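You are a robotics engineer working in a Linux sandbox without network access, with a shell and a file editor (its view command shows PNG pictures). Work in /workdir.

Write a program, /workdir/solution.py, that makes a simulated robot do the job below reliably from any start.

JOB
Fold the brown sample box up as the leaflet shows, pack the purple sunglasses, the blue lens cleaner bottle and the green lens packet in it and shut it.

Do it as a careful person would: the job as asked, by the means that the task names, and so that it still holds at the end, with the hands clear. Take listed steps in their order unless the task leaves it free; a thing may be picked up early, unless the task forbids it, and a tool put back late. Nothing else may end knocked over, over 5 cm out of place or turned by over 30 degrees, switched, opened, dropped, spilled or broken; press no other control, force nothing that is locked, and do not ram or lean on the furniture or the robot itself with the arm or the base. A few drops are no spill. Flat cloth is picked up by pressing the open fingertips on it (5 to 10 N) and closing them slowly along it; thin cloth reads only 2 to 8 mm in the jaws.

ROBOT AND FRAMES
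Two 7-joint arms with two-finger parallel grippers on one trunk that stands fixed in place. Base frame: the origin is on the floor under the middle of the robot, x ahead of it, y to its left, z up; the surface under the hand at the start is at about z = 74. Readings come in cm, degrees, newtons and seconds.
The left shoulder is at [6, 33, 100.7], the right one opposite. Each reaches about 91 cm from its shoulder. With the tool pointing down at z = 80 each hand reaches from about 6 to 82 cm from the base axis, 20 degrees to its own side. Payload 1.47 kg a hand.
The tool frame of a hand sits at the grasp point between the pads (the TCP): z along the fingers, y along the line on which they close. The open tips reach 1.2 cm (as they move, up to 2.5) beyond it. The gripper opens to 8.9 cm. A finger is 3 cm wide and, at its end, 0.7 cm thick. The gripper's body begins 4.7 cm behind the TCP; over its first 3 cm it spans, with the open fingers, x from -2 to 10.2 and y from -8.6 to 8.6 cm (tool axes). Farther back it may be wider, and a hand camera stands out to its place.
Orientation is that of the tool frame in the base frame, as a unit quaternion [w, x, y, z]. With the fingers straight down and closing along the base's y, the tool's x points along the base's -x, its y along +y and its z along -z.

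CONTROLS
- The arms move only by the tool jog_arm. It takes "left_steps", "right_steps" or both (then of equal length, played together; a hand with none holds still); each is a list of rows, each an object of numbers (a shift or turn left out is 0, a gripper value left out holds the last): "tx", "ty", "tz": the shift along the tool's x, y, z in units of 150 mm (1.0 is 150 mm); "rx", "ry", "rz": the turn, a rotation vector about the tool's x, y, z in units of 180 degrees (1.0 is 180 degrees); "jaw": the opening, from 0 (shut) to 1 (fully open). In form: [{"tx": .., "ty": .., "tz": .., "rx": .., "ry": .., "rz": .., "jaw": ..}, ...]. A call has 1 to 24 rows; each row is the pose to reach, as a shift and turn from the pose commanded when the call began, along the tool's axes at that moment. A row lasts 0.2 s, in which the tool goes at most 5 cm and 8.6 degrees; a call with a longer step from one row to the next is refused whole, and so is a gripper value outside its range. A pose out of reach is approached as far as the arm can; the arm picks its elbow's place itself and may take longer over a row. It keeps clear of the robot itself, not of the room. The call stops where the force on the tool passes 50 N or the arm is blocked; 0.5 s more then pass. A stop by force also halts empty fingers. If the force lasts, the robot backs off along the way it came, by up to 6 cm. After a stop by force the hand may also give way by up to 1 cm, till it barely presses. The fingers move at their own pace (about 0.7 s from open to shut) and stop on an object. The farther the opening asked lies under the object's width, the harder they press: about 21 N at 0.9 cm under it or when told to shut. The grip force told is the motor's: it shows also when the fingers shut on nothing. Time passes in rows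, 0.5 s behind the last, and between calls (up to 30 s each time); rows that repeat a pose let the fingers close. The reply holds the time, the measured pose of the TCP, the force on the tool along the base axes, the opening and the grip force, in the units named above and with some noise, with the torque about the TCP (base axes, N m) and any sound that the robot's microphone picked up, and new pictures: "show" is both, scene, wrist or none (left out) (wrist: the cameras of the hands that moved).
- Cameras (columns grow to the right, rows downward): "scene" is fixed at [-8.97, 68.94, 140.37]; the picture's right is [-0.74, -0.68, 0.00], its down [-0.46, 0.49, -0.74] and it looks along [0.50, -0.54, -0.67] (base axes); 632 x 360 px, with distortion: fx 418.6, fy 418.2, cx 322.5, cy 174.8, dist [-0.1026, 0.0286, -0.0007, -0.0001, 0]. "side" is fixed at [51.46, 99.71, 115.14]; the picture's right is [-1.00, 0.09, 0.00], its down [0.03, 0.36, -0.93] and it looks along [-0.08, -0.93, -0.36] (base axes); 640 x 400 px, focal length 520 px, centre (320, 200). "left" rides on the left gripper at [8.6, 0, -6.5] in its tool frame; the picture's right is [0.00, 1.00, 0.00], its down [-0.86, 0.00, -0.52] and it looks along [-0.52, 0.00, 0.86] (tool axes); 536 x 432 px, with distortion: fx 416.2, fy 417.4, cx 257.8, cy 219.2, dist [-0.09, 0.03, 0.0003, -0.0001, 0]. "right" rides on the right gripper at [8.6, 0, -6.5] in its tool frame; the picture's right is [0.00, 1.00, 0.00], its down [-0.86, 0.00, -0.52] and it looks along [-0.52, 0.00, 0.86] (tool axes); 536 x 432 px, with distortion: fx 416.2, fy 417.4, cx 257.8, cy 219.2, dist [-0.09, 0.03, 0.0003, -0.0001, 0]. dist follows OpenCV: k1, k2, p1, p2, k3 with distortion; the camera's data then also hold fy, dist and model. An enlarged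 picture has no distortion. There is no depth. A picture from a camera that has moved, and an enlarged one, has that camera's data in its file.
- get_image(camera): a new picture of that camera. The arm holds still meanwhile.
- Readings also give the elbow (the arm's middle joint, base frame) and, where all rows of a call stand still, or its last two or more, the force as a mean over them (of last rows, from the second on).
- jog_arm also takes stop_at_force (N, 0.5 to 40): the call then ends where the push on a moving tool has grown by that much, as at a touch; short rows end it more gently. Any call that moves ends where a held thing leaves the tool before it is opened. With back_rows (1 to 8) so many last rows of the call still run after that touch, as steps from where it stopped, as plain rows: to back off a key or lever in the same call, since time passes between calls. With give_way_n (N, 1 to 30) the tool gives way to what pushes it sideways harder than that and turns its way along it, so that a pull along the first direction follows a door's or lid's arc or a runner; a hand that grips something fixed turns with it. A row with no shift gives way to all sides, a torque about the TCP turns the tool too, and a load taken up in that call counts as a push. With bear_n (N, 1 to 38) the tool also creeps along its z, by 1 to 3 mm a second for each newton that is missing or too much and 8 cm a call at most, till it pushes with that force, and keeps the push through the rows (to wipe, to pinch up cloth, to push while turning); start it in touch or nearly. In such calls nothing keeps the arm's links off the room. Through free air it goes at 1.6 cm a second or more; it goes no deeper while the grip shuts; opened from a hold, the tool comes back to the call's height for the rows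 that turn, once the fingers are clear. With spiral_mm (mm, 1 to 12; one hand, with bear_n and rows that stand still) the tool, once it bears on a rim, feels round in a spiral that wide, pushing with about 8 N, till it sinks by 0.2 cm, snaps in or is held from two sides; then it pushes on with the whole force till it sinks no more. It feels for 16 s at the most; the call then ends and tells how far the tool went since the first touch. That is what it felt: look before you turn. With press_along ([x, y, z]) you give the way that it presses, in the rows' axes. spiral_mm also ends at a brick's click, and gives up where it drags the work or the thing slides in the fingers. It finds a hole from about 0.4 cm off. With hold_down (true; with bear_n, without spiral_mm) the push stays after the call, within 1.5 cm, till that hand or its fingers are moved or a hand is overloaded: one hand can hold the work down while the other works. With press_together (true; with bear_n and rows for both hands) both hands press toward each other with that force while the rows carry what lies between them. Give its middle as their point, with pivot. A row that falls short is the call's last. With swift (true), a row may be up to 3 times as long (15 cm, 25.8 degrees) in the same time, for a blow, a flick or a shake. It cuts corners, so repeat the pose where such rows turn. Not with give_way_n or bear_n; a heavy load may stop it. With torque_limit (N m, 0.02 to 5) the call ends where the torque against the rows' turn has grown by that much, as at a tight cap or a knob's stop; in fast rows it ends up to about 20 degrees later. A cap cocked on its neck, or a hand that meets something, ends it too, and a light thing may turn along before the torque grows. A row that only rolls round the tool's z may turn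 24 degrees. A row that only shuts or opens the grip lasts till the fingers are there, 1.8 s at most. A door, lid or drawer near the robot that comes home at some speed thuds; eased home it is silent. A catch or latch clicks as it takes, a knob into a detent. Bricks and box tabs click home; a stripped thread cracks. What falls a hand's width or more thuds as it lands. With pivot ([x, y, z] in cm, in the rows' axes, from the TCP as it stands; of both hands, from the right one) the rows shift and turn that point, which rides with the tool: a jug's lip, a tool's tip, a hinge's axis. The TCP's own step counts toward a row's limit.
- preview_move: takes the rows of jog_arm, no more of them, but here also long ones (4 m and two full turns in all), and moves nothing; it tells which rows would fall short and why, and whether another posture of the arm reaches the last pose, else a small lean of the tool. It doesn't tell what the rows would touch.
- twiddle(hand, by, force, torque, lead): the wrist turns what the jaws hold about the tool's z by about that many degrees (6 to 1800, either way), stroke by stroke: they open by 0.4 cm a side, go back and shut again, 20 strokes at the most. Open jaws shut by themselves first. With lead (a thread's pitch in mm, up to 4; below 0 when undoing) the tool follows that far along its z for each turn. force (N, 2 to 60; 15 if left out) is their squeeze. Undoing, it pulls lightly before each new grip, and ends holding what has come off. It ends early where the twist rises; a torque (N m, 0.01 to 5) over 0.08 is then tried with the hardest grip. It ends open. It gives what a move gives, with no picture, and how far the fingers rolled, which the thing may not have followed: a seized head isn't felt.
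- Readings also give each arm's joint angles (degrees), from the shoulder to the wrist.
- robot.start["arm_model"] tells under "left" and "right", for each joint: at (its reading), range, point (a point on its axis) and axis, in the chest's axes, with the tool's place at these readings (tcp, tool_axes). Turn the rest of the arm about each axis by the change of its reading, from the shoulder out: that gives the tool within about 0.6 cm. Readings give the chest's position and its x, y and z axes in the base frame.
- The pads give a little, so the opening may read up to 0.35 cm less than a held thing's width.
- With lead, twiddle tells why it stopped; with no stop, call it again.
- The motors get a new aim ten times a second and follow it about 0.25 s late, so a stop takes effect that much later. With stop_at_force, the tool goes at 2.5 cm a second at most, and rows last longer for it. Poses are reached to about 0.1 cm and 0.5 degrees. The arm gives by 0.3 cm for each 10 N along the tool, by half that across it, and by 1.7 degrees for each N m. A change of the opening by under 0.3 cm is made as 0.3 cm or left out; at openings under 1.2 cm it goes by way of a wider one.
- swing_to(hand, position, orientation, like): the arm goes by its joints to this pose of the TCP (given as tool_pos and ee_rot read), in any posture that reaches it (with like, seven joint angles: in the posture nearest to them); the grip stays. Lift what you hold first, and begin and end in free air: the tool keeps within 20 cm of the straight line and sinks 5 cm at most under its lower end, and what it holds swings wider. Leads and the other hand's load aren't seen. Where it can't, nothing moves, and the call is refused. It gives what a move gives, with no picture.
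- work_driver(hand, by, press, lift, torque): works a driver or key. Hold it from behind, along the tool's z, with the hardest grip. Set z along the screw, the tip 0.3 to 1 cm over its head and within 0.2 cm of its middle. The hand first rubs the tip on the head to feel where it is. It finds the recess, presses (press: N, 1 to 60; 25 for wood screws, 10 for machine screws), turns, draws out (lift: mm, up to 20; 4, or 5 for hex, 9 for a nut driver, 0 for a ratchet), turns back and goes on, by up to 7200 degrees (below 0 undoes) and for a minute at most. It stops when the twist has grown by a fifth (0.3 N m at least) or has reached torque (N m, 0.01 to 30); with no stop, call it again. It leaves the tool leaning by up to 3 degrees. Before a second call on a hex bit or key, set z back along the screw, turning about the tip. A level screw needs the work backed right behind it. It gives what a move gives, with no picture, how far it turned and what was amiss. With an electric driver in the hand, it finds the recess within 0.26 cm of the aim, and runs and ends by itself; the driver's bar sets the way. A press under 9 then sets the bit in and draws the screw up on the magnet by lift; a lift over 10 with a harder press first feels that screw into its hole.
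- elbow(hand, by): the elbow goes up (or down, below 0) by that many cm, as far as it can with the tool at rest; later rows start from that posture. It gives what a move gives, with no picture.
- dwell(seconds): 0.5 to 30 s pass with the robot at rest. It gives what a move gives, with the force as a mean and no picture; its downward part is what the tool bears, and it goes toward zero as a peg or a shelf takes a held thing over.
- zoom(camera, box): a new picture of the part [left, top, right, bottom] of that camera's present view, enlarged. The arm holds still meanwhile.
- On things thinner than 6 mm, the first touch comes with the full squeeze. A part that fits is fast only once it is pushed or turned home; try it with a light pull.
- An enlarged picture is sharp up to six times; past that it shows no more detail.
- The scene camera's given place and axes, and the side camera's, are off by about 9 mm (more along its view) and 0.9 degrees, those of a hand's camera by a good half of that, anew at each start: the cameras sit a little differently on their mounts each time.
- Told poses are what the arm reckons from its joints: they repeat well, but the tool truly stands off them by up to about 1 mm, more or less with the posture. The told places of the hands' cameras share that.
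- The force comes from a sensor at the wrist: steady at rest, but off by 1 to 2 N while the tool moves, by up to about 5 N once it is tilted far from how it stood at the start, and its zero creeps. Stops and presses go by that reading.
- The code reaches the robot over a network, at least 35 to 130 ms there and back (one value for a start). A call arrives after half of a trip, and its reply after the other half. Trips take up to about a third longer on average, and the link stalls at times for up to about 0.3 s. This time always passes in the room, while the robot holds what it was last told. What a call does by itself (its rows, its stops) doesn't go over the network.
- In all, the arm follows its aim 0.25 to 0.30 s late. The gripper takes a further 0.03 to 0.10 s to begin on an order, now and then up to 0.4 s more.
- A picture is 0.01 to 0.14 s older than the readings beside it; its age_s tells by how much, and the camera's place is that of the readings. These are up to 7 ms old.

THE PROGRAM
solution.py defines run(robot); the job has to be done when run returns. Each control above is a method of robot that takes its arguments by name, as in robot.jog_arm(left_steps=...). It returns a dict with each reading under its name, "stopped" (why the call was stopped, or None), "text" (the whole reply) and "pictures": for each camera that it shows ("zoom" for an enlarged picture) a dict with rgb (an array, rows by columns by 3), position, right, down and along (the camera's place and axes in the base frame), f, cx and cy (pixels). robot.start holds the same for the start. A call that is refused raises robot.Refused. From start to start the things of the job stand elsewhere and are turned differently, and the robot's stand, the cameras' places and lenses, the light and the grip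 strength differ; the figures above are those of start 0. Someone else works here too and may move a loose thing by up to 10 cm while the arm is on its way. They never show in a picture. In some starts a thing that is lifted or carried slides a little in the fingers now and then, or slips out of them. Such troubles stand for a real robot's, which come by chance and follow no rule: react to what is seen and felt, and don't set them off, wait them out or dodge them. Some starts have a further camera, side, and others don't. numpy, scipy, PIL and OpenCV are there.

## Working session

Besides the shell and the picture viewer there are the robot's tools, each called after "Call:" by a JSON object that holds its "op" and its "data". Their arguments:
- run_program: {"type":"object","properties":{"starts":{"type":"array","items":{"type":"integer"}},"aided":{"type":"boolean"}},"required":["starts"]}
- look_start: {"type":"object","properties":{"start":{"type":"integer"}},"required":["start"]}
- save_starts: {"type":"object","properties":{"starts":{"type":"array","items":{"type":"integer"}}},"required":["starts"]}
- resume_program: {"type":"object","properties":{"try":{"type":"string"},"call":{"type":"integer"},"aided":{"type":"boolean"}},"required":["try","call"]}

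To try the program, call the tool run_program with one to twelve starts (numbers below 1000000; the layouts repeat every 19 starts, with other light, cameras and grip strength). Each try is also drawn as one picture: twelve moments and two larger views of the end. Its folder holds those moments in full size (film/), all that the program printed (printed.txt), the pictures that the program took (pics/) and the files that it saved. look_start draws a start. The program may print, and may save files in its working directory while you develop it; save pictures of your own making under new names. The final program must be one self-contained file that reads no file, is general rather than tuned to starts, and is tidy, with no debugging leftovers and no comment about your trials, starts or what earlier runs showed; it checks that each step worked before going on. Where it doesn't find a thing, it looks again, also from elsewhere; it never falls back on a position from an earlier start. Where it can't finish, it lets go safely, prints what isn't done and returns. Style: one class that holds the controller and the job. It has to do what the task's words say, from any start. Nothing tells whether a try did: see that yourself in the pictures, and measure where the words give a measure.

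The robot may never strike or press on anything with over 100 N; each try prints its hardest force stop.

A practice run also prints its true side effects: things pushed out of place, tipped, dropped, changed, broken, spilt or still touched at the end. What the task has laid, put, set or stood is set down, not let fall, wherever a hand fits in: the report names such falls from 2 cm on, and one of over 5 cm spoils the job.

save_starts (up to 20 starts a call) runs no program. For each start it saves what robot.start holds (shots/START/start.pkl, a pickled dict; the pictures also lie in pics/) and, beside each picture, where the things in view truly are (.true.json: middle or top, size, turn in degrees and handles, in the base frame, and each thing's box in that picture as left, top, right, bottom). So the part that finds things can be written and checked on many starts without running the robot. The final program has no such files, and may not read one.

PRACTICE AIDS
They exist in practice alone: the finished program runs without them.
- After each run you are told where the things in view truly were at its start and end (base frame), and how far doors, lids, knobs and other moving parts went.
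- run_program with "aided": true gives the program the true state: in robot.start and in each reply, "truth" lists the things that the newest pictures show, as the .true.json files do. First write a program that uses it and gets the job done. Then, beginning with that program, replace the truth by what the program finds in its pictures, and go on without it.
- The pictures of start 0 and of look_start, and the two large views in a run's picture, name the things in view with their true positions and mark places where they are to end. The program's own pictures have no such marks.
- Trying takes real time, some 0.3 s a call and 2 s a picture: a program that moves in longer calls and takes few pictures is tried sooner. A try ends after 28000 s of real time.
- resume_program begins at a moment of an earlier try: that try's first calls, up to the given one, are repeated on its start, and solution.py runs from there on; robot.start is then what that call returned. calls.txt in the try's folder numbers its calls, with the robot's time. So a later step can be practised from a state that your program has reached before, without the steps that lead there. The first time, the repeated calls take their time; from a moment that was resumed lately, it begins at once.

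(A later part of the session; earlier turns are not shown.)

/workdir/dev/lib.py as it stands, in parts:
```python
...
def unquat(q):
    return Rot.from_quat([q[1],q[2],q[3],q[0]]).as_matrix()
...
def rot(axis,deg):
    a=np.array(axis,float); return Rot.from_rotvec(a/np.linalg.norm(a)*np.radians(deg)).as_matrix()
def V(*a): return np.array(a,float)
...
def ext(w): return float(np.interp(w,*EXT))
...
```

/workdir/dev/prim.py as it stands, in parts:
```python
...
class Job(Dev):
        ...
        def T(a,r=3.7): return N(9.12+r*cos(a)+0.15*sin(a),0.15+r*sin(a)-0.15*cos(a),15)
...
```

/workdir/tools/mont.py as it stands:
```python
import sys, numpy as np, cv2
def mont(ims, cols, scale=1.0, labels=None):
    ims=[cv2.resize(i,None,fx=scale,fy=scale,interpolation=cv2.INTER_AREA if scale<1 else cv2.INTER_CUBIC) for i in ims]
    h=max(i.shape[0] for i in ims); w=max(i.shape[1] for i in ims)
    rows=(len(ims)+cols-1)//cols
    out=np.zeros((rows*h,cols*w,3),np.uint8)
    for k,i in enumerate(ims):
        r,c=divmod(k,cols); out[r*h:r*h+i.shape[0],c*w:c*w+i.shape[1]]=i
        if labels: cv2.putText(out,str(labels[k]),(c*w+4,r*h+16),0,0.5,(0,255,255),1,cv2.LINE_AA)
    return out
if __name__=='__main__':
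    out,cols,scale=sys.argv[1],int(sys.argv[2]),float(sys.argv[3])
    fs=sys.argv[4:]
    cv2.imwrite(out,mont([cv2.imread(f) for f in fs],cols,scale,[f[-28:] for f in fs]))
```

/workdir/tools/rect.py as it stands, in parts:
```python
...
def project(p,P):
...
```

View /workdir/tmp/v.png

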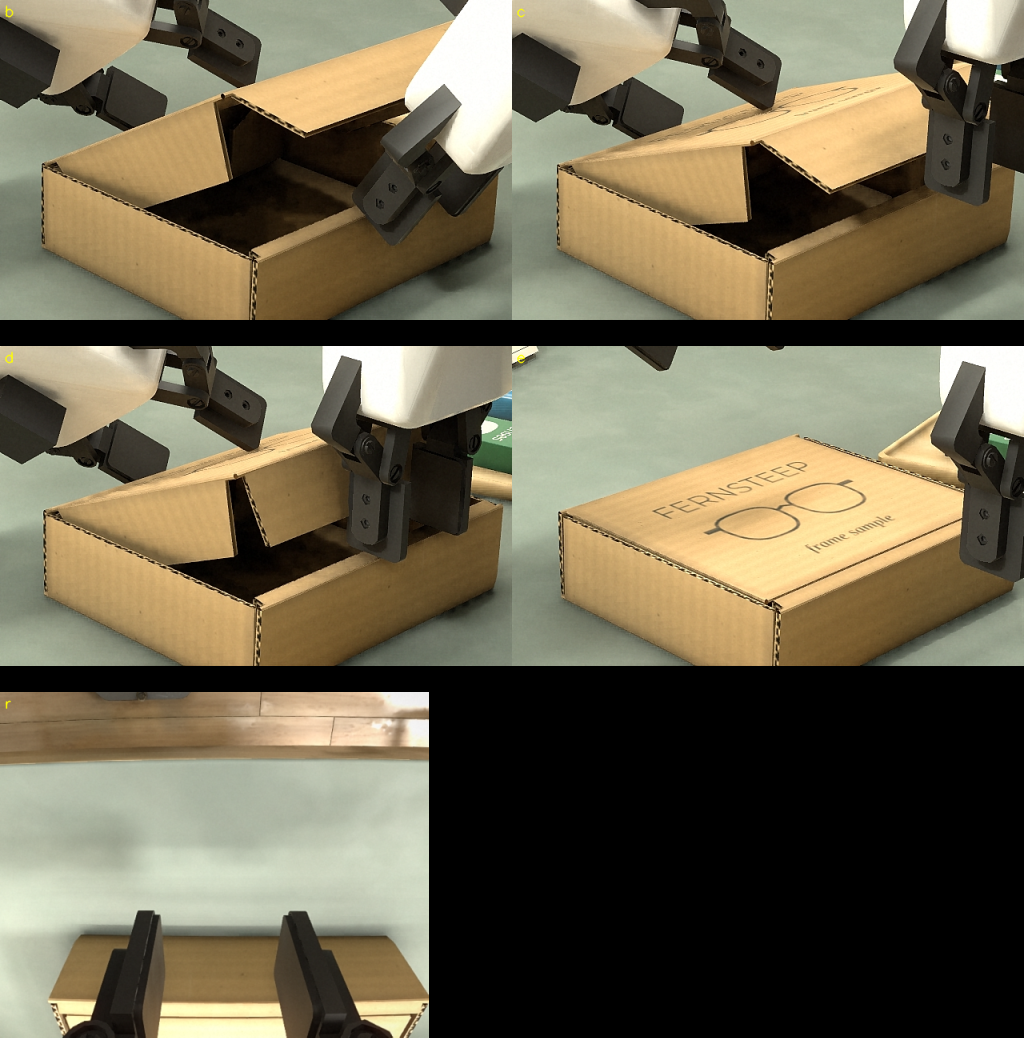

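```bash
cd /workdir && cat tools/rect.py && python3 - <<'E'
import pickle,json,glob,numpy as np
for n in range(19):
    st=pickle.load(open(f'shots/{n}/start.pkl','rb')); T={}
    for f in glob.glob(f'shots/{n}/pics/*.true.json'):
        j=json.load(open(f)); j=j if isinstance(j,list) else j.get('things',j)
        for t in j: T[t['name']]=t
    if n==0: print({k:{a:b for a,b in v.items() if a in('size','handles')} for k,v in T.items() if 'wall' not in k and 'ear' not in k}); print(st.keys())
    g=lambda k:(f"{T[k]['centre'][0]:.0f},{T[k]['centre'][1]:.0f},{T[k]['centre'][2]:.1f},{T[k]['yaw']:.0f}" if k in T else '-')
    print(n,list(st['pictures']),'box',g('brown sample box'),T['brown sample box'].get('size'),'tray',g('goods tray'),[ (k,g(k)) for k in T if 'leaf' in k or 'tape' in k], np.round(st['left_tool_pos']),np.round(st['right_tool_pos']))
E
```

```text
import numpy as np,cv2
def project(p,P):
    d=P-p['position']; z=d@p['along']; x=(d@p['right'])/z; y=(d@p['down'])/z
    if p.get('dist') is not None:
        k1,k2,p1,p2,k3=p['dist']; r=x*x+y*y; g=1+r*(k1+r*(k2+r*k3))
        bad=r>1.5
        x,y=x*g+2*p1*x*y+p2*(r+2*x*x),y*g+p1*(r+2*y*y)+2*p2*x*y
        x=np.where(bad,-9,x)
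    x=np.where(z>0,x,-9)
    return np.stack([p['f']*x+p['cx'],p.get('fy',p['f'])*y+p['cy']],-1)
{'brown sample box': {'size': [18.3, 14.8, 0.3]}, 'purple sunglasses': {'size': [14.4, 4.1, 2.1]}, 'brown sample box inside': {'size': [15.6, 11.1]}, 'blue lens cleaner bottle': {'size': [3.2, 9.4, 2.2]}, 'green lens packet': {'size': [4.8, 6.2, 1.8]}, 'purple sunglasses inner arm': {'handles': [[36.1, -11.9, 75.0]]}, 'purple sunglasses outer arm': {'handles': [[30.8, -15.5, 74.6]]}, 'goods tray': {'size': [20.0, 20.0, 1.1]}, 'brown sample box right side': {}, 'brown sample box left side': {}}
dict_keys(['stopped', 'text', 'clock', 'left_tool_pos', 'left_ee_rot', 'left_contact_force', 'left_wrist_torque', 'left_width', 'left_grasp_force', 'left_joint angles', 'left_elbow', 'right_tool_pos', 'right_ee_rot', 'right_contact_force', 'right_wrist_torque', 'right_width', 'right_grasp_force', 'right_joint angles', 'right_elbow', 'chest position', 'chest axes', 'pictures', 'arm_model'])
0 ['scene', 'right', 'left', 'side'] box 41,20,74.1,11 [18.3, 14.8, 0.3] tray 37,-19,74.5,34 [] [ 42.  20. 108.] [ 36. -14. 108.]
1 ['scene', 'right', 'left', 'side'] box 52,23,74.1,-51 [18.3, 14.8, 0.3] tray 52,-12,74.5,-166 [] [ 39.  24. 107.] [ 50.  -9. 100.]
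2 ['scene', 'right', 'left', 'side'] box 41,23,74.1,-87 [18.3, 14.8, 0.3] tray 43,-8,74.5,29 [] [ 42.  19. 108.] [ 45. -11. 102.]
3 ['scene', 'right', 'left', 'side'] box 49,25,74.1,-111 [18.3, 14.8, 0.3] tray 50,-8,74.5,-58 [] [ 42.  19. 107.] [ 44. -13. 103.]
4 ['scene', 'right', 'left', 'side'] box 37,6,74.1,-91 [18.3, 14.8, 0.3] tray 49,-24,74.5,114 [] [ 37.  11. 108.] [ 47. -32. 104.]
5 ['scene', 'right', 'left', 'side'] box 46,27,74.1,-4 [18.3, 14.8, 0.3] tray - [] [44. 26. 99.] [ 38.  -9. 106.]
6 ['scene', 'right', 'left', 'side'] box 40,20,74.1,-36 [18.3, 14.8, 0.3] tray 52,-16,74.5,156 [] [53. 18. 98.] [ 43. -16. 104.]
7 ['scene', 'right', 'left', 'side'] box 41,16,74.1,-92 [18.3, 14.8, 0.3] tray 38,-14,74.5,104 [] [ 42.  19. 104.] [ 46. -20. 101.]
8 ['scene', 'right', 'left', 'side'] box 46,25,74.1,-138 [18.3, 14.8, 0.3] tray 45,-12,74.5,79 [] [ 42.  19. 108.] [ 43. -17. 107.]
9 ['scene', 'right', 'left', 'side'] box 48,21,74.1,1 [18.3, 14.8, 0.3] tray 58,-20,74.5,54 [] [ 41.  21. 108.] [ 61. -25.  99.]
10 ['scene', 'right', 'left', 'side'] box 49,24,74.1,-117 [18.3, 14.8, 0.3] tray 53,-8,74.5,42 [] [ 42.  20. 103.] [ 44. -13.  98.]
11 ['scene', 'right', 'left', 'side'] box 41,30,74.1,-15 [18.3, 14.8, 0.3] tray 52,-14,74.5,-17 [] [ 42.  19. 107.] [ 43. -16. 101.]
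12 ['scene', 'right', 'left', 'side'] box 41,20,74.1,-124 [18.3, 14.8, 0.3] tray - [('box leaflet', '85,19,87.3,-89')] [61. 22. 97.] [ 42. -19. 108.]
13 ['scene', 'right', 'left', 'side'] box 47,18,74.1,-91 [18.3, 14.8, 0.3] tray 51,-11,74.5,138 [] [ 55.  36. 100.] [ 44. -14. 106.]
14 ['scene', 'right', 'left', 'side'] box 48,22,74.1,-30 [18.3, 14.8, 0.3] tray - [] [49. 24. 99.] [ 42. -19. 102.]
15 ['scene', 'right', 'left', 'side'] box 52,15,74.1,-76 [18.3, 14.8, 0.3] tray 55,-15,74.5,-118 [] [ 44.  14. 101.] [ 42. -20. 107.]
16 ['scene', 'right', 'left', 'side'] box 38,17,74.1,-69 [18.3, 14.8, 0.3] tray 36,-13,74.5,-66 [] [47. 26. 99.] [ 45. -12. 103.]
17 ['scene', 'right', 'left', 'side'] box 39,12,74.1,-99 [18.3, 14.8, 0.3] tray 50,-18,74.5,-145 [] [52. 20. 98.] [ 47. -22.  99.]
18 ['scene', 'right', 'left', 'side'] box 52,7,74.1,-17 [18.3, 14.8, 0.3] tray 47,-25,74.5,-54 [] [ 48.  12. 102.] [ 47. -35. 107.]
```

```bash
cd /workdir && cat > tools/topview.py <<'E'
import pickle,sys,numpy as np,cv2
sys.path.insert(0,'/workdir/tools')
from rect import project
from mont import mont
xs=np.arange(105,5,-0.35); ys=np.arange(75,-65,-0.35)
P=np.stack([*np.meshgrid(xs,ys,indexing='ij'),np.full((len(xs),len(ys)),74.0)],-1)
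out=[]
for n in range(19):
    st=pickle.load(open(f'/workdir/shots/{n}/start.pkl','rb')); im=np.zeros((*P.shape[:2],3),np.uint8)
    for c in ('side','scene','left','right'):
        p=st['pictures'][c]; p={**p,**{k:np.array(p[k]) for k in('position','right','down','along')}}
        uv=project(p,P).astype(np.float32); H,W=p['rgb'].shape[:2]
        m=(uv[...,0]>0)&(uv[...,0]<W-1)&(uv[...,1]>0)&(uv[...,1]<(H-1 if c in('side','scene') else H*0.62))
        im[m]=cv2.remap(p['rgb'],uv[...,0],uv[...,1],cv2.INTER_LINEAR)[m]
    for x in (20,30,70,80): cv2.line(im,(0,int((105-x)/0.35)),(400,int((105-x)/0.35)),(255,0,0),1)
    out.append(im[:,:,::-1].copy())
cv2.imwrite('/workdir/tmp/v.png',mont(out,4,1.0,[str(i) for i in range(19)]))
E
python3 tools/topview.py
```

```text
(no output)
```

View /workdir/tmp/v.png

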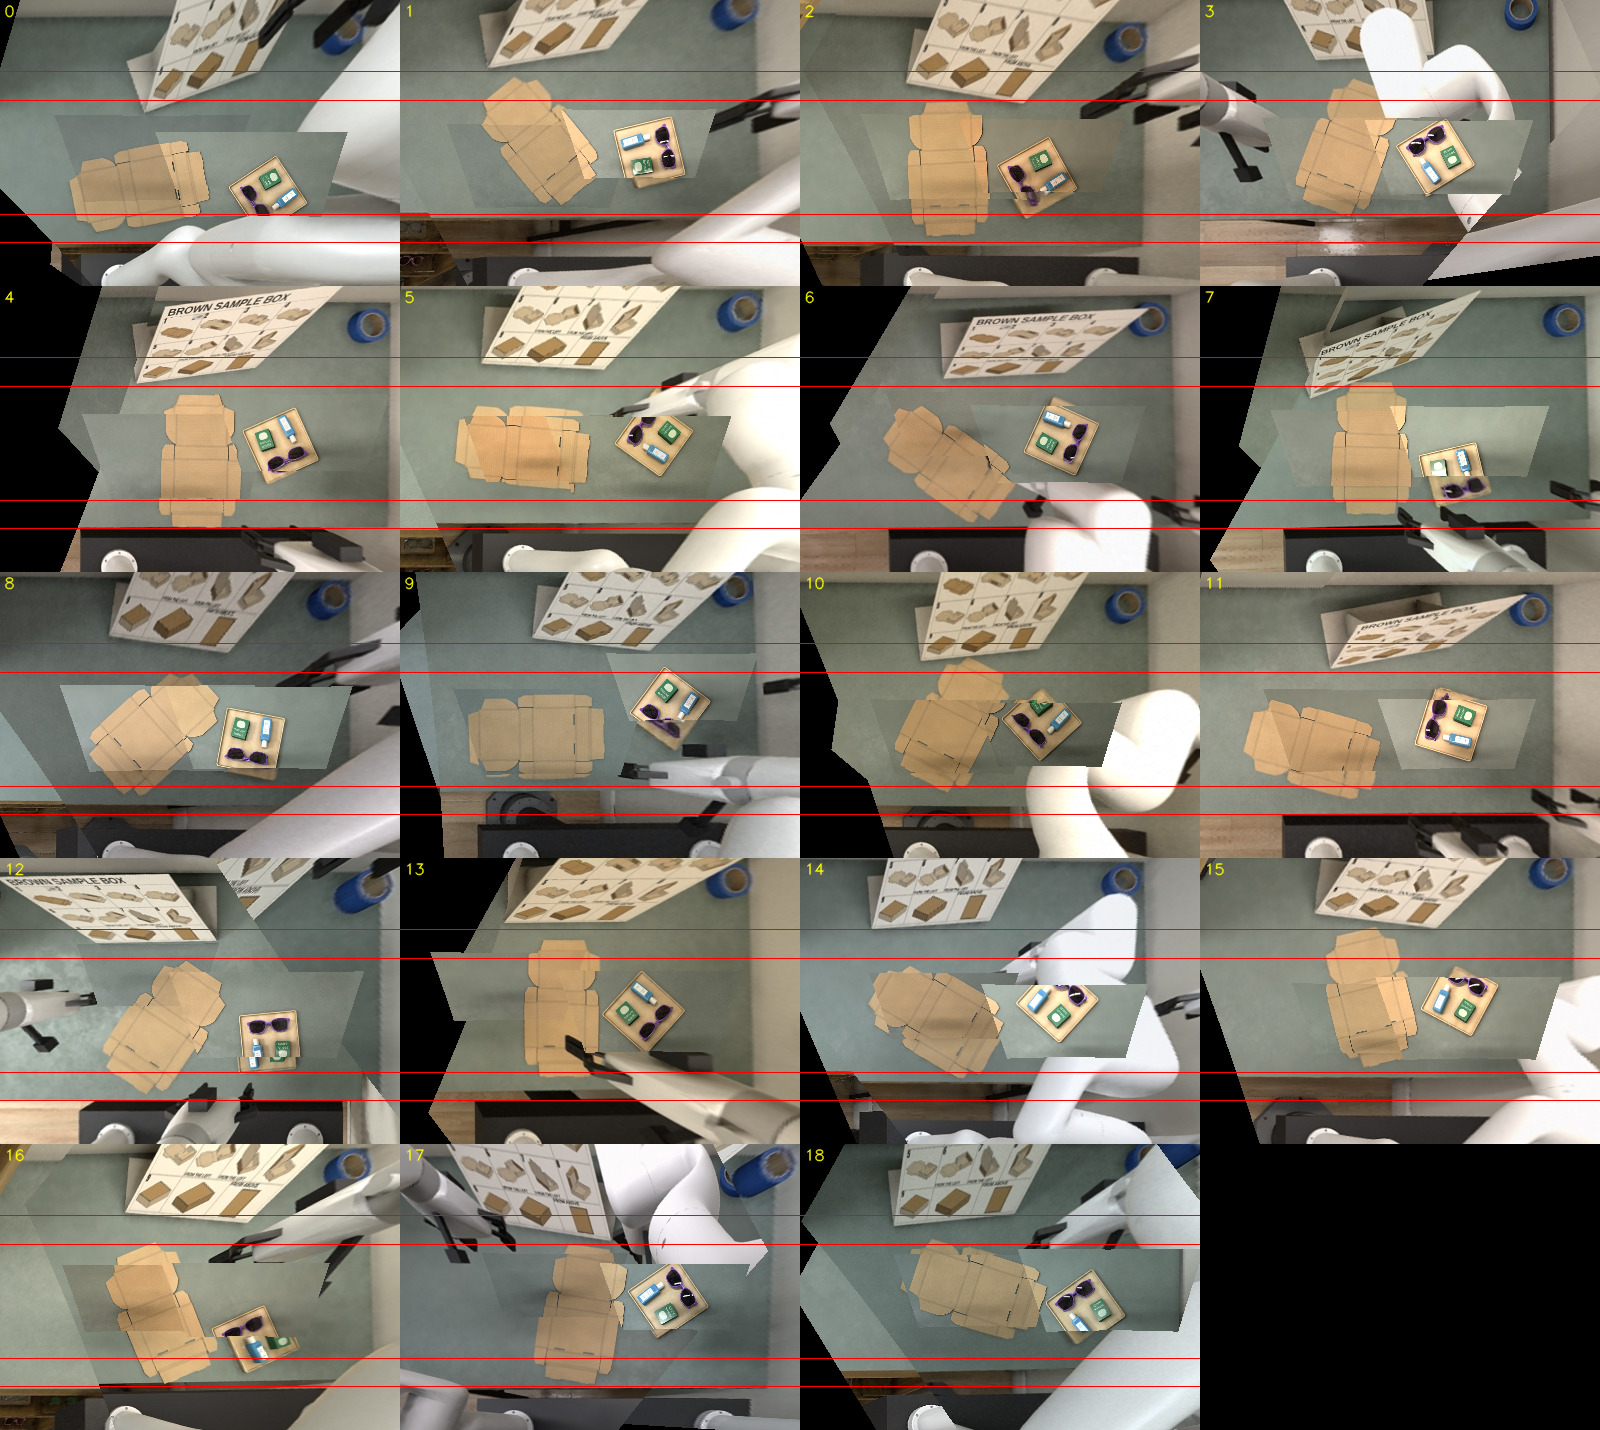

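```bash
cd /workdir && cat dev/e7.py dev/e10.py dev/e11.py; cut -c1-130 runs/019*/printed.txt; echo; cut -c1-150 runs/026*/printed.txt; echo; sed -n '/^def main/,$p' runs/028*/solution.py; cut -c1-170 runs/028*/printed.txt
```

```text
def main(d):
    c=Y
    d.swing('right',*d.nose(X,c,18,(0,0),12,0))
    d.hold('left',(-2.5,0),down(-X,-X,15),swing=True); d.shot('s','side')
    d.side('right',1,wait=(0,10,20,30,30))
    d.up('left'); d.move(left=d.nose(-X,c,14.3,(0,0),9,0))
    d.hold('right',(2.5,0),down(X,X,15))
    d.side('left',-1,wait=(60,))
    d.ear('left',-1,-1,140,30); d.ear('left',-1,1,150,15)
    d.up('right'); d.move(right=d.nose(X,c,14.3,(0,0),10,0))
    d.hold('left',(-2.5,0),down(-X,-X,15)); d.shot('s','scene')
    d.ear('right',1,-1,160,10); d.ear('right',1,1,130,60)
    d.look('a',size=200)
    print(d.q('left'),d.q('right'))
def main(d):
    h='right'; u=-Y; c=X
    d.up('left'); d.move(right=[d.nose(X,Y,16,(0,-10),11,0),d.nose(u,c,18,(1,0),10,0)])
    d.hold('left',(-2.5,3.5),down(V(-1,1,0),V(-1,1,0),24),n=32)
    for tag,v,edge,w,t,dz in (('a',1,17.1,7.08,3.2,-0.05),('b',1,17.1,7.08,3.2,-0.25),('c',1,17.1,8.88,2.6,-0.15),('tab',5,17.4,7.08,3.2,-0.1),('n',1,17.1,0,-4,-0.1)):
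        d.box()
        G=(lambda s,z:d.pad(u,c,s,(v,0),z,w,t)) if w else (lambda s,z:d.nose(u,c,s,(v,0),z,t))
        z=d.table(h,lambda z:G(edge+0.7,z))
        d.move(right=[G(edge+0.4,z+dz),G(edge-0.7,z+dz)],step=0.5); o=f'{tag} z={z:.2f} {(d.Fb(h)-d.f0)[1:].round(1)}'
        if tag=='a': d.look('a',size=70,at=(1,-16,1))
        for k in (0.1,0.3,0.6,1.0):
            d.move(right=G(edge-0.7-k*k/20,z+k)); o+=f' | {(d.Fb(h)-d.f0)[1:].round(1)} {d.T["front wall"]["now"]}'
        print(o,d.ang('wall top','inner wall'))
        d.move(right=[G(edge-0.7,z+0.3),G(edge+0.7,z+0.5),G(edge+0.7,3)])
def main(d):
    h='right'; d.f0=V(0,0,0)
    names=('front wall','wall top','inner wall')
    def pr(tag): print(tag,(d.Fb(h)-d.f0).round(1),d.ang(*names),d.last['right_width'],d.extra()[:150])
    p,R=d.meas(h)
    d.move(right=[(None,None,1.3/8.88)]*5); pr(1.3)
    for dz in (0.4,0.8):
        d.move(right=[(p-Z*dz,None)]*2); pr(dz)
    for s in (0.15,0.3,-0.15,-0.3):
        d.move(right=[(p-Z*0.8+d.B@Y*s,None)]*2); pr(s)
    d.move(right=[(None,None,0.4)]*3); pr('open')
    d.up('right'); pr('up')
hold [-0.81 -5.43 25.9 ]  box=0.0,0.0,0.1 y-92.0 t0
push z=0.00 [10.9  6.6]  -0.0 box=0.0,0.0,0.1 y-92.0 t0
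35 [ 9.8 -0.3]  28.6 box=0.0,0.0,0.1 y-92.0 t0
free [ 0.1 -0.6]  10.4 box=-0.1,-0.0,0.1 y-92.0 t0
90 [2.9 1.5]  85.3 box=-0.3,0.1,0.1 y-92.0 t0
bend [1.2 2.8]  130.9 box=-0.3,0.1,0.1 y-92.0 t0
wait 0 [1.2 2.8]  130.9 box=-0.3,0.1,0.1 y-92.0 t0
free [-0.7 -0.5]  65.0 box=-0.3,0.2,0.1 y-92.0 t0
bend [1.4 2.6]  132.2 box=-0.3,0.2,0.1 y-92.0 t0
wait 10 [0.9 2.3]  132.8 box=-0.3,0.2,0.1 y-92.0 t0
free [-1.  -0.4]  78.6 box=-0.2,0.2,0.1 y-92.0 t0
bend [0.3 2.5]  132.3 box=-0.2,0.2,0.1 y-92.0 t0
wait 20 [0.6 2.2]  132.0 box=-0.2,0.2,0.1 y-92.0 t0
free [-1.2 -0.1]  78.0 box=-0.2,0.2,0.1 y-92.0 t0
bend [-0.   2.6]  131.9 box=-0.2,0.2,0.1 y-92.0 t0
wait 30 [0.1 2.2]  132.5 box=-0.2,0.2,0.1 y-92.0 t0
free [-0.5 -0.7]  78.3 box=-0.2,0.2,0.1 y-92.0 t0
bend [1.2 2.1]  132.7 box=-0.2,0.2,0.1 y-92.0 t0
wait 30 [0.9 2.3]  132.8 box=-0.2,0.2,0.1 y-92.0 t0
free [-0.7 -0.3]  78.0 box=-0.2,0.2,0.1 y-92.0 t0
hold [ 1.04 -1.06 22.7 ]  box=-0.2,0.1,0.1 y-92.0 t0
push z=-0.07 [-11.9   2.4]  0.0 box=0.0,0.0,0.1 y-92.0 t0
35 [-10.4   1.8]  32.9 box=0.1,0.0,0.1 y-92.0 t0
free [-0.1  0.2]  12.7 box=0.1,0.0,0.1 y-92.0 t0
90 [-3.2  0.1]  86.0 box=0.2,0.0,0.1 y-92.0 t0
bend [-1.8  3.2]  128.8 box=0.2,0.0,0.1 y-92.0 t0
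wait 60 [-1.7  2.2]  131.1 box=0.2,0.1,0.1 y-92.0 t0
free [0.4 0.2]  77.9 box=0.2,0.1,0.1 y-92.0 t0
140 30s [-0.2 -0.5 -0.3]  77.1 139.6 box=0.1,0.1,0.1 y-91.0 t0
free [-0.3 -0.2  0. ]  75.5 83.0 box=0.1,0.1,0.1 y-91.0 t0
150 15s [0.2 0.6 0.3]  74.2 144.6 box=0.1,0.1,0.1 y-91.0 t0
free [ 0.1 -0.2  0. ]  74.1 86.1 box=0.1,0.1,0.1 y-91.0 t0
hold [-0.46 -3.92 23.6 ]  box=0.3,-0.1,0.1 y-91.0 t0
160 10s [-0.4  0.1  0.1]  73.1 154.8 box=0.0,0.0,0.1 y-91.0 t0
free [ 0.3  0.  -0.3]  73.0 92.3 box=0.0,0.0,0.1 y-91.0 t0
130 60s [-0.   0.8  0.1]  80.0 127.6 box=-0.0,0.1,0.1 y-91.0 t0
free [-0.1  0.3 -0.1]  78.0 75.8 box=-0.0,0.1,0.1 y-91.0 t0
[ 15.7   6.6   3.1 148.9  36.3  23.6  73.3] [33.7 30.1  7.1 97.6  5.7 45.9 36.9]

hold [-1. -9. 29.] [ 0.  1. 27.]  box=0.0,-0.1,0.1 y-91.0 t0
prise z=-0.01 pen=0.81 [ 0. -8.  0.] [ 1.6 -6.   1.7]  21.6 box=0.0,0.0,0.1 y-91.0 t0
free [0.4 0.1 0.3]  5.0 0.2 0.4 74.0 82.9 78.0 92.2 box=0.0,0.0,0.1 y-91.0 t0 7.07
70 [ 0.4 -2.9  1.5]  62.7 8.7 7.7 74.0 82.9 78.0 92.2 box=0.0,0.0,0.1 y-91.0 t0 5.33
free [ 0.3  0.3 -0.5]  20.3 -0.5 -0.2 74.0 82.9 78.0 92.2 box=0.0,0.0,0.1 y-91.0 t0 0.0
50 [  6.2 -10.2   9.5]  31.1 13.2 12.9 74.0 82.9 78.0 92.2 box=-0.1,0.2,0.1 y-91.0 t0 0.0
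80 [-0.3 -1.9  2.3]  64.9 14.9 10.3 74.0 82.9 78.0 92.2 box=-0.1,0.2,0.1 y-91.0 t0 0.0
90 [ 1.1 -1.2  0.2]  80.6 12.3 8.1 74.0 86.5 78.0 92.2 box=-0.1,0.2,0.1 y-91.0 t0 0.0
top 15 [-0.1 -1.5  0.8]  87.4 12.0 7.9 74.0 88.7 78.0 92.2 box=-0.1,0.2,0.1 y-91.0 t0 0.0
top 30 [-0.7 -1.4  2.5]  92.2 14.6 9.7 74.0 96.8 77.8 99.3 box=-0.1,0.2,0.1 y-91.0 t0 0.0
top 50 [ 0.6 -1.4  3.8]  95.0 23.3 15.1 74.0 108.0 77.3 117.8 box=-0.1,0.2,0.1 y-91.0 t0 0.0
   !!GAP (0.7, 'w', 'w2')
top 78 [-0.2  0.6  5.6]  94.6 52.7 15.4 77.4 114.8 77.2 115.3 box=-0.1,0.2,0.1 y-91.0 t0 0.0
   !!GAP (0.7, 'w', 'w2')
open [1.4 0.6 5.6]  94.3 53.5 14.0 77.6 113.7 77.4 114.1 box=-0.1,0.2,0.1 y-91.0 t0 4.84
low 10 [2.1 3.5 9.9]  92.5 64.9 18.7 83.2 116.0 83.2 116.5 box=-0.1,0.2,0.1 y-91.0 t0 4.73
low 30 [ 5.4  1.  16.7]  91.5 76.8 19.7 89.7 113.9 90.1 116.0 box=-0.1,0.2,0.1 y-91.0 t0 4.21
low 50 [12.  -3.7 30. ]  91.5 63.4 41.1 90.1 112.3 90.7 114.3 box=-0.1,0.2,0.1 y-91.0 t0 3.59
low 60 [10.  -4.2 26.9]  91.2 58.0 62.5 92.1 105.8 92.0 105.2 box=-0.1,0.2,0.1 y-91.0 t0 2.99
low 70 [ 7.4 -3.8 23.3]  91.0 47.2 89.5 92.0 99.4 92.0 99.3 box=-0.1,0.2,0.1 y-91.0 t0 2.47
   !!STOP stopped in row 1 (right hand): the held thing left the tool; the commanded pose is now the measured one
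low 80 [-1.3  0.1  2.9]  89.2 67.0 101.6 87.8 89.8 87.8 89.8 box=-0.1,0.2,0.1 y-91.0 t0 1.51
shut [-1.2  1.4  3.1]  89.6 68.2 107.4 88.0 89.8 88.0 89.8 box=-0.1,0.1,0.1 y-91.0 t0 1.17

shut0 [-1.   0.7  2.7]  90.0 69.0 111.0 88.2 89.6 88.2 89.6 box=-0.1,0.1,0.1 y-91.0 t0 0.96

open [ 0.7  2.9 -0.3]  88.0 60.6 96.0 87.7 89.4 87.8 89.4 box=-0.1,0.1,0.1 y-91.0 t0 3.59
up [ 0.4  0.5 -0.3]  52.3 37.6 64.4 78.2 83.0 79.3 87.5 box=-0.1,0.1,0.1 y-91.0 t0 3.51

def main(d):
    h='left'; d.f0=V(0,0,0)
    names=('front wall','wall top','inner wall','left side','left front ear','right side','right front ear')
    def pr(tag): print(tag,(d.Fb(h)-d.f0).round(1),d.Fb('right').round(1),d.ang(*names),d.last['right_width'],d.extra()[:150])
    d.up('left'); pr('up')
    R=down(Y,-X,42); P=lambda z:d.pose((-6.8,-6.8,z),R,d.noseoff(R,-X)*V(1,-1,1),0)
    d.move(left=[d.pose((-13,-3,10),R),P(8),P(5.6)]); d.sync(h); d.f0=d.Fb(h)
    for z in (5.0,4.7,4.4,4.1):
        d.move(left=[P(z)]*2); pr(z)
    d.look('a',size=120,at=(-5,-7,2))
    for w in (1.3,1.6):
        d.move(right=[(None,None,w/8.88)]*3); pr(w)
    d.move(right=[(None,None,0)]*3); pr(0)
    d.move(left=d.pose((-13,-6,9),R)); pr('up')
    d.move(right=[(None,None,0.4)]*3); pr('open')
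    d.up('right'); pr('up'); d.look('e',size=200)
up [-0.3  0.9  0.1] [-0.1 -0.3  6.8]  90.0 69.0 111.0 88.2 None 88.2 89.6 box=0.0,0.0,0.2 y-91.0 t0 0.91 
5.0 [0.2 0.1 0.1] [ 0.4 -0.2  7.1]  90.0 68.9 111.2 88.2 None 88.2 89.6 box=-0.1,-0.0,0.2 y-91.0 t0 0.91 
4.7 [-0.7 -1.9  5. ] [-0.4  0.5  3.6]  90.1 68.9 111.1 88.2 None 88.2 89.6 box=0.0,0.0,0.2 y-91.0 t0 0.91 
4.4 [-0.1 -3.9 13. ] [-0.3  1.8  3.2]  90.4 69.1 110.9 88.3 None 88.3 89.8 box=0.0,0.0,0.2 y-91.0 t0 0.91 
4.1 [ 0.6 -6.6 21.7] [-1.   2.9  3. ]  90.5 70.0 110.1 88.3 None 88.3 89.9 box=0.0,0.0,0.2 y-91.0 t0 0.91 
   !! heard: click, click
1.3 [ 0.3 -3.3 17.8] [-0.4  0.8  0.9]  90.6 81.3 97.7 88.9 None 88.9 90.1 box=0.0,0.0,0.2 y-91.0 t0 1.33 heard: click, click
1.6 [ 0.4 -3.4 17.8] [-0.4  0.8  1.1]  90.6 81.3 97.7 88.9 None 88.9 90.1 box=0.0,0.0,0.2 y-91.0 t0 1.64 
0 [-1.  -3.9 18.7] [-1.9  2.6  1.1]  90.3 82.9 97.7 88.9 None 88.9 89.8 box=0.0,0.0,0.2 y-91.0 t0 0.96 
up [-0.1 -0.1  0. ] [-0.   0.5  2.2]  89.9 83.0 97.6 88.9 None 88.9 89.6 box=-0.1,-0.0,0.2 y-91.0 t0 0.96 
open [ 0.   0.  -0.1] [-0.3  0.5  1.2]  89.4 81.3 97.7 88.9 None 88.9 89.6 box=-0.1,-0.0,0.2 y-91.0 t0 3.51 
up [ 0.   0.  -0.2] [-0.1  0.7  1.2]  89.4 81.3 97.7 88.9 None 88.9 89.6 box=-0.1,-0.0,0.2 y-91.0 t0 3.51 
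```

```bash
cd /workdir && cut -c1-140 runs/033*/printed.txt | head -60; cut -c1-140 runs/031*/printed.txt; cut -c1-140 runs/032*/printed.txt; python3 - <<'E'
import pickle,numpy as np
st=pickle.load(open('/workdir/shots/7/start.pkl','rb'))
m=st['arm_model']['right']; print({k:np.round(v,2).tolist() for k,v in m.items()}); print({k:(v if k!='rgb' else v.shape) for k,v in st['pictures']['left'].items()})
for n in range(19):
    s=pickle.load(open(f'/workdir/shots/{n}/start.pkl','rb')); print(n,s['chest position'],np.round(s['right_joint angles']),np.round(s['left_joint angles']),np.round(s['right_elbow']))
E
```

```text
swept [ 0.  1. -0.] [ 4. -1. 27.]  85.7 5.4 59.2 0.0 -1.1 box=-0.0,0.2,0.1 y-92.0 t0 8.01 0.0 
set [-1.  1. -0.] [ 3. -0. 26.]  84.9 5.7 59.2 0.0 -1.1 box=-0.0,0.2,0.1 y-92.0 t0 5.2 0.0 
90 [-2.  1. -1.] [ 4. -0. 26.]  85.6 5.5 85.5 0.0 -1.1 box=-0.0,0.2,0.1 y-92.0 t0 3.87 0.0 
140 [-5.  2. -0.] [ 4. -1. 26.]  84.8 5.7 132.7 0.0 -1.1 box=-0.0,0.2,0.1 y-92.0 t0 2.13 0.0 
178 [-5.  2.  0.] [ 4. -1. 27.]  84.7 5.2 172.0 0.0 -1.1 box=-0.0,0.2,0.1 y-92.0 t0 0.65 0.0 
free [-0.  1. -0.] [ 4. -1. 27.]  39.3 -0.1 100.8 0.0 -1.1 box=-0.0,0.2,0.1 y-92.0 t0 6.53 0.0 
hold [-0. -5. 30.] [-0. -1. 28.]  box=0.2,0.1,0.1 y-92.0 t0
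swept [-1. -0. 28.] [-0.  2.  1.]  84.6 5.2 100.8 1.0 -1.1 box=0.0,0.0,0.1 y-92.0 t0 0.0 8.01 
pinched [-0. -0. 28.] [-1.  2.  3.]  86.2 2.5 100.8 0.7 -1.1 box=0.0,0.0,0.1 y-92.0 t0 0.0 0.29 
60 [-1.  0. 28.] [-0.  1.  4.]  86.6 1.8 100.8 59.6 -1.1 box=0.0,0.0,0.1 y-92.0 t0 0.0 0.31 
118 [-0. -0. 28.] [2. 0. 4.]  86.0 2.6 100.8 117.6 -1.1 box=0.0,0.0,0.1 y-92.0 t0 0.0 0.31 
free [-0.  0. 27.] [ 0. -0.  2.]  38.3 -0.3 100.8 58.9 -1.1 box=0.0,0.0,0.1 y-92.0 t0 0.0 4.0 
swept [-1.  1. 28.] [-1.  2.  1.]  84.9 5.4 100.8 58.9 -1.1 box=-0.0,0.1,0.1 y-92.0 t0 0.0 8.01 
set [-1.  0. 28.] [-0.  2.  1.]  84.1 5.6 100.8 58.9 -1.1 box=-0.0,0.1,0.1 y-92.0 t0 0.0 5.15 
90 [-1.  1. 28.] [1. 3. 0.]  84.9 5.8 100.8 84.4 -1.1 box=-0.0,0.1,0.1 y-92.0 t0 0.0 3.85 
140 [-1.  0. 28.] [5. 2. 1.]  83.9 5.9 100.8 132.0 -1.1 box=-0.0,0.1,0.1 y-92.0 t0 0.0 2.13 
178 [-1.  0. 28.] [4. 2. 1.]  85.0 4.1 100.8 172.0 -1.1 box=-0.0,0.1,0.1 y-92.0 t0 0.0 0.6 
free [-1.  1. 28.] [-1.  3.  0.]  38.6 -0.2 100.8 100.6 -1.1 box=-0.0,0.1,0.1 y-91.0 t0 0.0 6.47 
hold [ 2. -4. 20.] [ 4. -3. 26.]  box=-0.2,-0.2,0.1 y-91.0 t0
swept [ 0.  2. -0.] [ 3. -2. 28.]  83.7 5.8 100.8 100.6 0.2 box=0.0,0.0,0.1 y-91.0 t0 8.01 0.0 
pinched [-1.  2.  1.] [ 2. -1. 27.]  82.8 6.7 100.8 100.2 -1.3 box=0.0,0.0,0.1 y-91.0 t0 0.29 0.0 
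0.6 [-0.  2.  2.] [ 2. -1. 28.]  52.6 4.7 100.8 100.2 60.3 box=0.0,0.0,0.1 y-91.0 t0 0.31 0.0 
1 [-1.  2.  1.] [ 2. -1. 28.]  33.6 1.8 100.8 100.2 101.8 box=-0.0,0.1,0.1 y-91.0 t0 0.29 0.0 
free [-0.  2. -0.] [ 2. -1. 27.]  38.8 1.7 100.8 100.2 49.7 box=-0.0,0.1,0.1 y-91.0 t0 4.0 0.0 
swept [-1.  5. -1.] [ 5. -1. 29.]  83.3 8.6 100.8 99.2 48.6 box=0.2,0.3,0.1 y-94.0 t0 8.09 0.0 
set [-0.  2. -0.] [ 3. -1. 28.]  83.5 7.5 100.8 98.1 48.6 box=0.1,0.2,0.1 y-93.0 t0 5.28 0.0 
90 [2. 3. 2.] [ 3. -1. 28.]  82.7 9.8 100.8 98.0 80.3 box=0.1,0.2,0.1 y-93.0 t0 3.87 0.0 
140 [0. 2. 5.] [ 3. -0. 27.]  82.2 9.5 100.8 98.1 132.8 box=0.1,0.2,0.1 y-93.0 t0 2.08 0.0 
178 [1. 2. 5.] [ 2. -1. 27.]  83.7 6.7 100.8 97.8 172.0 box=0.1,0.2,0.1 y-93.0 t0 0.6 0.0 
free [-0.  2. -0.] [ 3. -1. 28.]  33.4 -1.6 100.8 97.8 98.3 box=0.1,0.2,0.1 y-93.0 t0 6.53 0.0 
hold [ 1. -6. 23.] [-1. -4. 28.]  box=0.0,0.0,0.1 y-91.0 t0
158 6s [-0.3  0.3 -0.1]  88.9 163.5 box=0.0,0.0,0.1 y-91.0 t0
free [0.2 0.4 0. ]  88.9 96.6 box=0.0,0.0,0.1 y-91.0 t0
pinch [-0.  1. -0.] [-0.  0.  1.]  0.0 0.0 0.1 0.0 None box=0.0,0.0,0.2 y-91.0 t0 
lift [-0.  1. -0.] [-0.  0.  0.]  -1.2 -0.3 0.1 0.0 None box=-0.0,-3.0,6.2 y-91.0 t0 
down [-1.  1. -2.] [-0.  0.  6.]  -1.2 8.9 3.7 0.0 0.0 box=-0.0,0.1,0.4 y-91.0 t2 
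93 [-0.  2. -1.] [ 1. -1.  9.]  85.3 9.2 2.6 0.0 0.0 box=-0.1,-0.0,0.3 y-91.0 t1 
free [-0.  1.  0.] [1. 0. 6.]  41.4 6.7 1.5 0.0 0.0 box=-0.0,0.1,0.2 y-91.0 t0 
hold [ 2. -1. 15.] [ 6. -5. 29.]  box=-0.1,0.1,0.1 y-91.0 t0
swept [-4.  1.  4.] [ 4. -3. 28.]  41.1 60.5 4.1 0.0 0.0 box=0.0,0.0,0.1 y-91.0 t0 
pinched [-5.  1.  4.] [ 5. -3. 28.]  37.9 62.1 2.7 0.0 0.0 box=0.0,0.0,0.1 y-91.0 t0 
60 [-1.  1. -0.] [ 4. -3. 27.]  40.5 28.4 1.2 0.0 0.0 box=0.0,0.0,0.1 y-91.0 t0 
105 [-1.  1. -1.] [ 4. -3. 27.]  40.5 28.4 1.2 0.0 0.0 box=0.0,0.0,0.1 y-91.0 t0 
120 [-1.  0. -0.] [ 4. -3. 27.]  40.5 28.4 1.2 0.0 0.0 box=0.0,0.0,0.1 y-91.0 t0 
free [-1.  0. -0.] [ 4. -3. 28.]  40.5 28.4 1.2 0.0 0.0 box=0.0,0.0,0.1 y-91.0 t0 
swept [-0.  1. -0.] [ 4. -3. 28.]  83.7 5.3 1.5 None 0.0 box=0.0,0.0,0.1 y-91.0 t0 8.01 
pinched [-2.  2.  2.] [ 5. -3. 28.]  85.1 3.8 0.1 None 0.0 box=0.0,0.0,0.1 y-91.0 t0 0.29 
60 [-2.  3.  2.] [ 4. -3. 28.]  85.9 2.9 59.5 None 0.0 box=0.0,0.0,0.1 y-91.0 t0 0.31 
118 [-2.  2.  3.] [ 4. -3. 28.]  85.7 3.2 117.4 None 0.0 box=0.0,0.0,0.1 y-91.0 t0 0.31 
free [-1.  1. -0.] [ 4. -3. 27.]  38.1 -0.4 60.1 0.0 0.0 box=0.0,0.0,0.1 y-91.0 t0 4.0 Traceback (most recent call last):
  File "<stdin>", line 3, in <module>
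    return _wrapfunc(a, 'round', decimals=decimals, out=out)
    return _wrapit(obj, method, *args, **kwds)
    result = getattr(arr, method)(*args, **kwds)
numpy._core._exceptions._UFuncOutputCastingError: Cannot cast ufunc 'multiply' output from dtype('float64') to dtype('bool') with casting rule 'same_kind'
```

```bash
cd /workdir && python3 - <<'E'
import pickle,glob,sys,numpy as np
sys.path.insert(0,'dev')
from lib import *
log=pickle.load(open(glob.glob('runs/026*/out.pkl')[0],'rb'))['log']
T={}
for i,l in enumerate(log):
    for t in l.get('truth') or []: T[t['name'].replace('brown sample box ','')]=t
    if 'right_tool_pos' not in l or i<17: continue
    b=T['brown sample box']; B=rot([0,0,1],b['yaw']); o=V(*b['centre'][:2],74); w=l['right_width']
    p=V(*l['right_tool_pos']); R=unquat(l['right_ee_rot']); c=B.T@(p+R@V(0,0,ext(w))-o)
    print(i,c.round(2),w,l['right_grasp_force'],(B.T@V(*l['right_contact_force'])).round(0),[T[k]['now'] for k in('front wall','wall top','inner wall')],(B.T@(V(*T['inner wall']['centre'])-o)).round(1))
st=pickle.load(open('/workdir/shots/7/start.pkl','rb'))
m=st['arm_model']['right']; print({k:v for k,v in m.items()}); print({k:(v if k!='rgb' else v.shape) for k,v in st['pictures']['left'].items()})
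for n in range(19):
    s=pickle.load(open(f'/workdir/shots/{n}/start.pkl','rb')); print(n,s['chest position'],np.round(s['right_joint angles']),np.round(s['left_joint angles']),np.round(s['right_elbow']))
E
```

```text
17 [  0.95 -19.55   2.99] 0.0 20.7 [-1.  0.  0.] [20.3, -0.5, -0.2] [ -0.2 -14.3   2.7]
18 [  1.09 -15.39   5.78] 0.0 20.3 [  5. -10.  10.] [31.1, 13.2, 12.9] [ -0.1 -13.    4.8]
19 [  1.05 -10.29   8.49] 0.0 20.2 [-1. -2.  3.] [64.9, 14.9, 10.3] [-0.  -9.5  7.1]
20 [ 1.15 -8.2   8.99] 0.0 20.4 [ 0. -1.  1.] [80.6, 12.3, 8.1] [-0.1 -7.7  7.4]
22 [ 1.02 -7.1   9.11] 0.0 20.7 [-1. -1.  2.] [87.4, 12.0, 7.9] [-0.1 -6.9  7.4]
23 [ 1.08 -6.07  8.77] 0.0 20.3 [-2. -1.  4.] [92.2, 14.6, 9.7] [ 0.  -6.1  7.3]
24 [ 1.06 -4.82  7.93] 0.0 20.4 [-0. -1.  5.] [95.0, 23.3, 15.1] [-0.  -5.2  6.8]
25 [ 1.08 -3.61  6.1 ] 0.0 20.9 [-1.  1.  7.] [94.6, 52.7, 15.4] [-0.  -4.4  5.7]
27 [ 1.1  -5.82  6.04] 4.84 1.3 [0. 1. 7.] [94.3, 53.5, 14.0] [-0.  -4.4  5.7]
28 [ 1.07 -5.33  4.96] 4.73 3.6 [ 1.  4. 11.] [92.5, 64.9, 18.7] [-0.  -4.4  5.1]
29 [ 1.06 -5.46  4.31] 4.21 6.3 [ 4.  1. 18.] [91.5, 76.8, 19.7] [-0.  -4.5  4.5]
30 [ 1.07 -5.72  4.11] 3.59 14.3 [11. -4. 31.] [91.5, 63.4, 41.1] [-0.  -4.6  4.3]
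31 [ 0.96 -6.05  3.6 ] 2.99 10.5 [ 9. -4. 28.] [91.2, 58.0, 62.5] [-0.  -4.9  3.8]
32 [ 0.95 -6.35  3.17] 2.47 10.5 [ 6. -4. 24.] [91.0, 47.2, 89.5] [-0.  -5.4  3.5]
33 [ 1.02 -6.9   1.79] 1.51 3.4 [-2. -0.  2.] [89.4, 66.9, 101.7] [-0.1 -6.4  2.8]
34 [ 1.03 -6.91  1.79] 1.51 3.0 [-2.  0.  4.] [89.2, 67.0, 101.6] [-0.1 -6.4  2.8]
36 [ 1.02 -6.97  1.7 ] 1.17 4.0 [-2.  2.  4.] [89.6, 68.2, 107.4] [-0.1 -6.6  2.7]
37 [ 1.04 -7.07  1.66] 0.96 22.5 [-2.  1.  4.] [90.0, 69.0, 111.0] [-0.1 -6.7  2.7]
38 [ 1.05 -7.07  1.66] 0.96 21.9 [-2.  1.  4.] [90.0, 69.0, 111.1] [-0.1 -6.7  2.7]
39 [ 1.1  -7.08  1.54] 3.59 1.4 [-0.  3.  1.] [88.0, 60.6, 96.0] [-0.1 -6.   3. ]
40 [ 1.08 -7.12 10.5 ] 3.51 0.0 [-1.  1.  1.] [52.3, 37.6, 64.4] [-0.1 -8.1  5.4]
{'at': [96.67, -34.11, -64.36, 120.55, -31.19, 77.74, -135.95], 'range': [[-175.0, 175.0], [-116.0, 118.0], [-175.0, 175.0], [-3.0, 181.0], [-175.0, 175.0], [-95.0, 178.0], [-175.0, 175.0]], 'point': [[6.0, -33.0, 0.0], [6.0, -33.0, 0.0], [7.91, -49.32, 24.26], [12.39, -46.9, 25.53], [40.24, -25.52, 24.76], [40.24, -25.52, 24.76], [45.71, -20.24, 15.06]], 'axis': [[0.0, 0.0, 1.0], [-0.9932, -0.1162, 0.0], [0.0652, -0.557, 0.828], [-0.5165, 0.6911, 0.5056], [0.7022, 0.6798, -0.212], [-0.6956, 0.7184, -0.0005], [0.0006, -0.0001, -1.0]], 'slides': [False, False, False, False, False, False, False], 'tcp': [45.72, -20.24, 0.08], 'tool_axes': [[-1.0, -0.0005, -0.0006], [-0.0005, 1.0, -0.0001], [0.0006, -0.0001, -1.0]]}
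{'position': array([ 33.5 ,  19.12, 110.2 ]), 'right': array([-0.,  1., -0.]), 'down': array([0.86, 0.  , 0.52]), 'along': array([ 0.52, -0.  , -0.86]), 'f': 416.2, 'cx': 257.8, 'cy': 219.2, 'fy': 417.4, 'dist': array([-0.09,  0.03,  0.  , -0.  ,  0.  ]), 'model': 'radial', 'age_s': 0.041, 'rgb': (432, 536, 3)}
0 [0.01, 0.02, 100.69] [  60.  -26.  -22.  122.  -10.   83. -139.] [  38.  -21.  -15.  118.   -5.   82. -156.] [  4. -41. 129.]
1 [0.0, -0.0, 100.7] [   7.    5.   22.  106.   -2.   70. -150.] [  82.  -44.  -46.  123.  -30.   91. -134.] [ 13. -30. 130.]
2 [-0.01, -0.0, 100.69] [  30.   -5.   -0.  114.    0.   72. -150.] [  58.  -20.  -30.  116.  -10.   82. -149.] [  8. -32. 130.]
3 [0.01, 0.01, 100.69] [  55.  -10.  -25.  117.   -4.   73. -149.] [  99.  -41.  -55.  116.  -33.   90. -128.] [  8. -35. 130.]
4 [0.0, 0.01, 100.72] [  66.  -24.  -54.  117.  -20.   78. -161.] [  54.  -20.  -16.  117.   -5.   82. -140.] [  6. -43. 129.]
5 [0.01, 0.0, 100.71] [  51.  -16.  -12.  117.   -4.   79. -140.] [  52.  -21.  -37.  130.  -14.   68. -158.] [  5. -36. 130.]
6 [0.01, 0.01, 100.7] [  83.  -23.  -50.  118.  -18.   78. -140.] [   5.    4.   12.  110.   -1.   67. -162.] [  9. -42. 129.]
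7 [0.0, 0.01, 100.69] [  97.  -34.  -64.  121.  -31.   78. -136.] [  39.  -18.  -15.  123.   -5.   75. -154.] [ 12. -47. 126.]
8 [-0.0, 0.01, 100.72] [  46.  -15.  -19.  116.   -5.   79. -152.] [  84.  -29.  -48.  114.  -21.   86. -138.] [  5. -36. 130.]
9 [0.0, -0.01, 100.7] [ -34.   22.   51.   93.  -18.   73. -159.] [  53.  -24.  -27.  118.  -11.   83. -151.] [ 20. -37. 127.]
10 [-0.02, 0.01, 100.71] [  41.   -8.  -13.  123.   -2.   64. -151.] [  61.  -24.  -35.  126.  -14.   74. -147.] [  8. -33. 130.]
11 [-0.01, -0.01, 100.69] [  54.  -14.  -26.  123.   -7.   69. -150.] [  38.  -18.  -14.  118.   -4.   80. -155.] [  6. -36. 130.]
12 [-0.01, 0.01, 100.71] [  61.  -22.  -33.  116.  -12.   83. -148.] [ -28.   22.   47.   95.  -17.   70. -158.] [  5. -40. 130.]
13 [0.01, 0.0, 100.68] [  56.  -11.  -26.  111.   -5.   79. -149.] [ 102.  -41.  -85.  104.  -41.   83. -154.] [  7. -35. 130.]
14 [0.0, 0.0, 100.7] [  35.  -17.  -12.  125.   -4.   72. -155.] [  30.   -6.  -18.  120.   -2.   66. -166.] [  4. -36. 130.]
15 [-0.02, 0.0, 100.7] [  60.  -24.  -33.  120.  -13.   81. -148.] [  40.  -10.  -13.  121.   -2.   69. -152.] [  5. -41. 129.]
16 [0.01, -0.0, 100.71] [  42.   -7.  -13.  115.   -2.   72. -150.] [  86.  -32.  -64.  124.  -30.   74. -145.] [  8. -33. 130.]
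17 [0.0, 0.0, 100.72] [  75.  -16.  -55.  122.  -14.   68. -153.] [ -67.   22.   92.  113.  -23.   70. -146.] [  9. -39. 130.]
18 [0.0, -0.03, 100.69] [-60. -23.  48. 115.  17.  81. 162.] [  19.   -2.    7.  110.    0.   72. -154.] [  5. -24. 129.]
```

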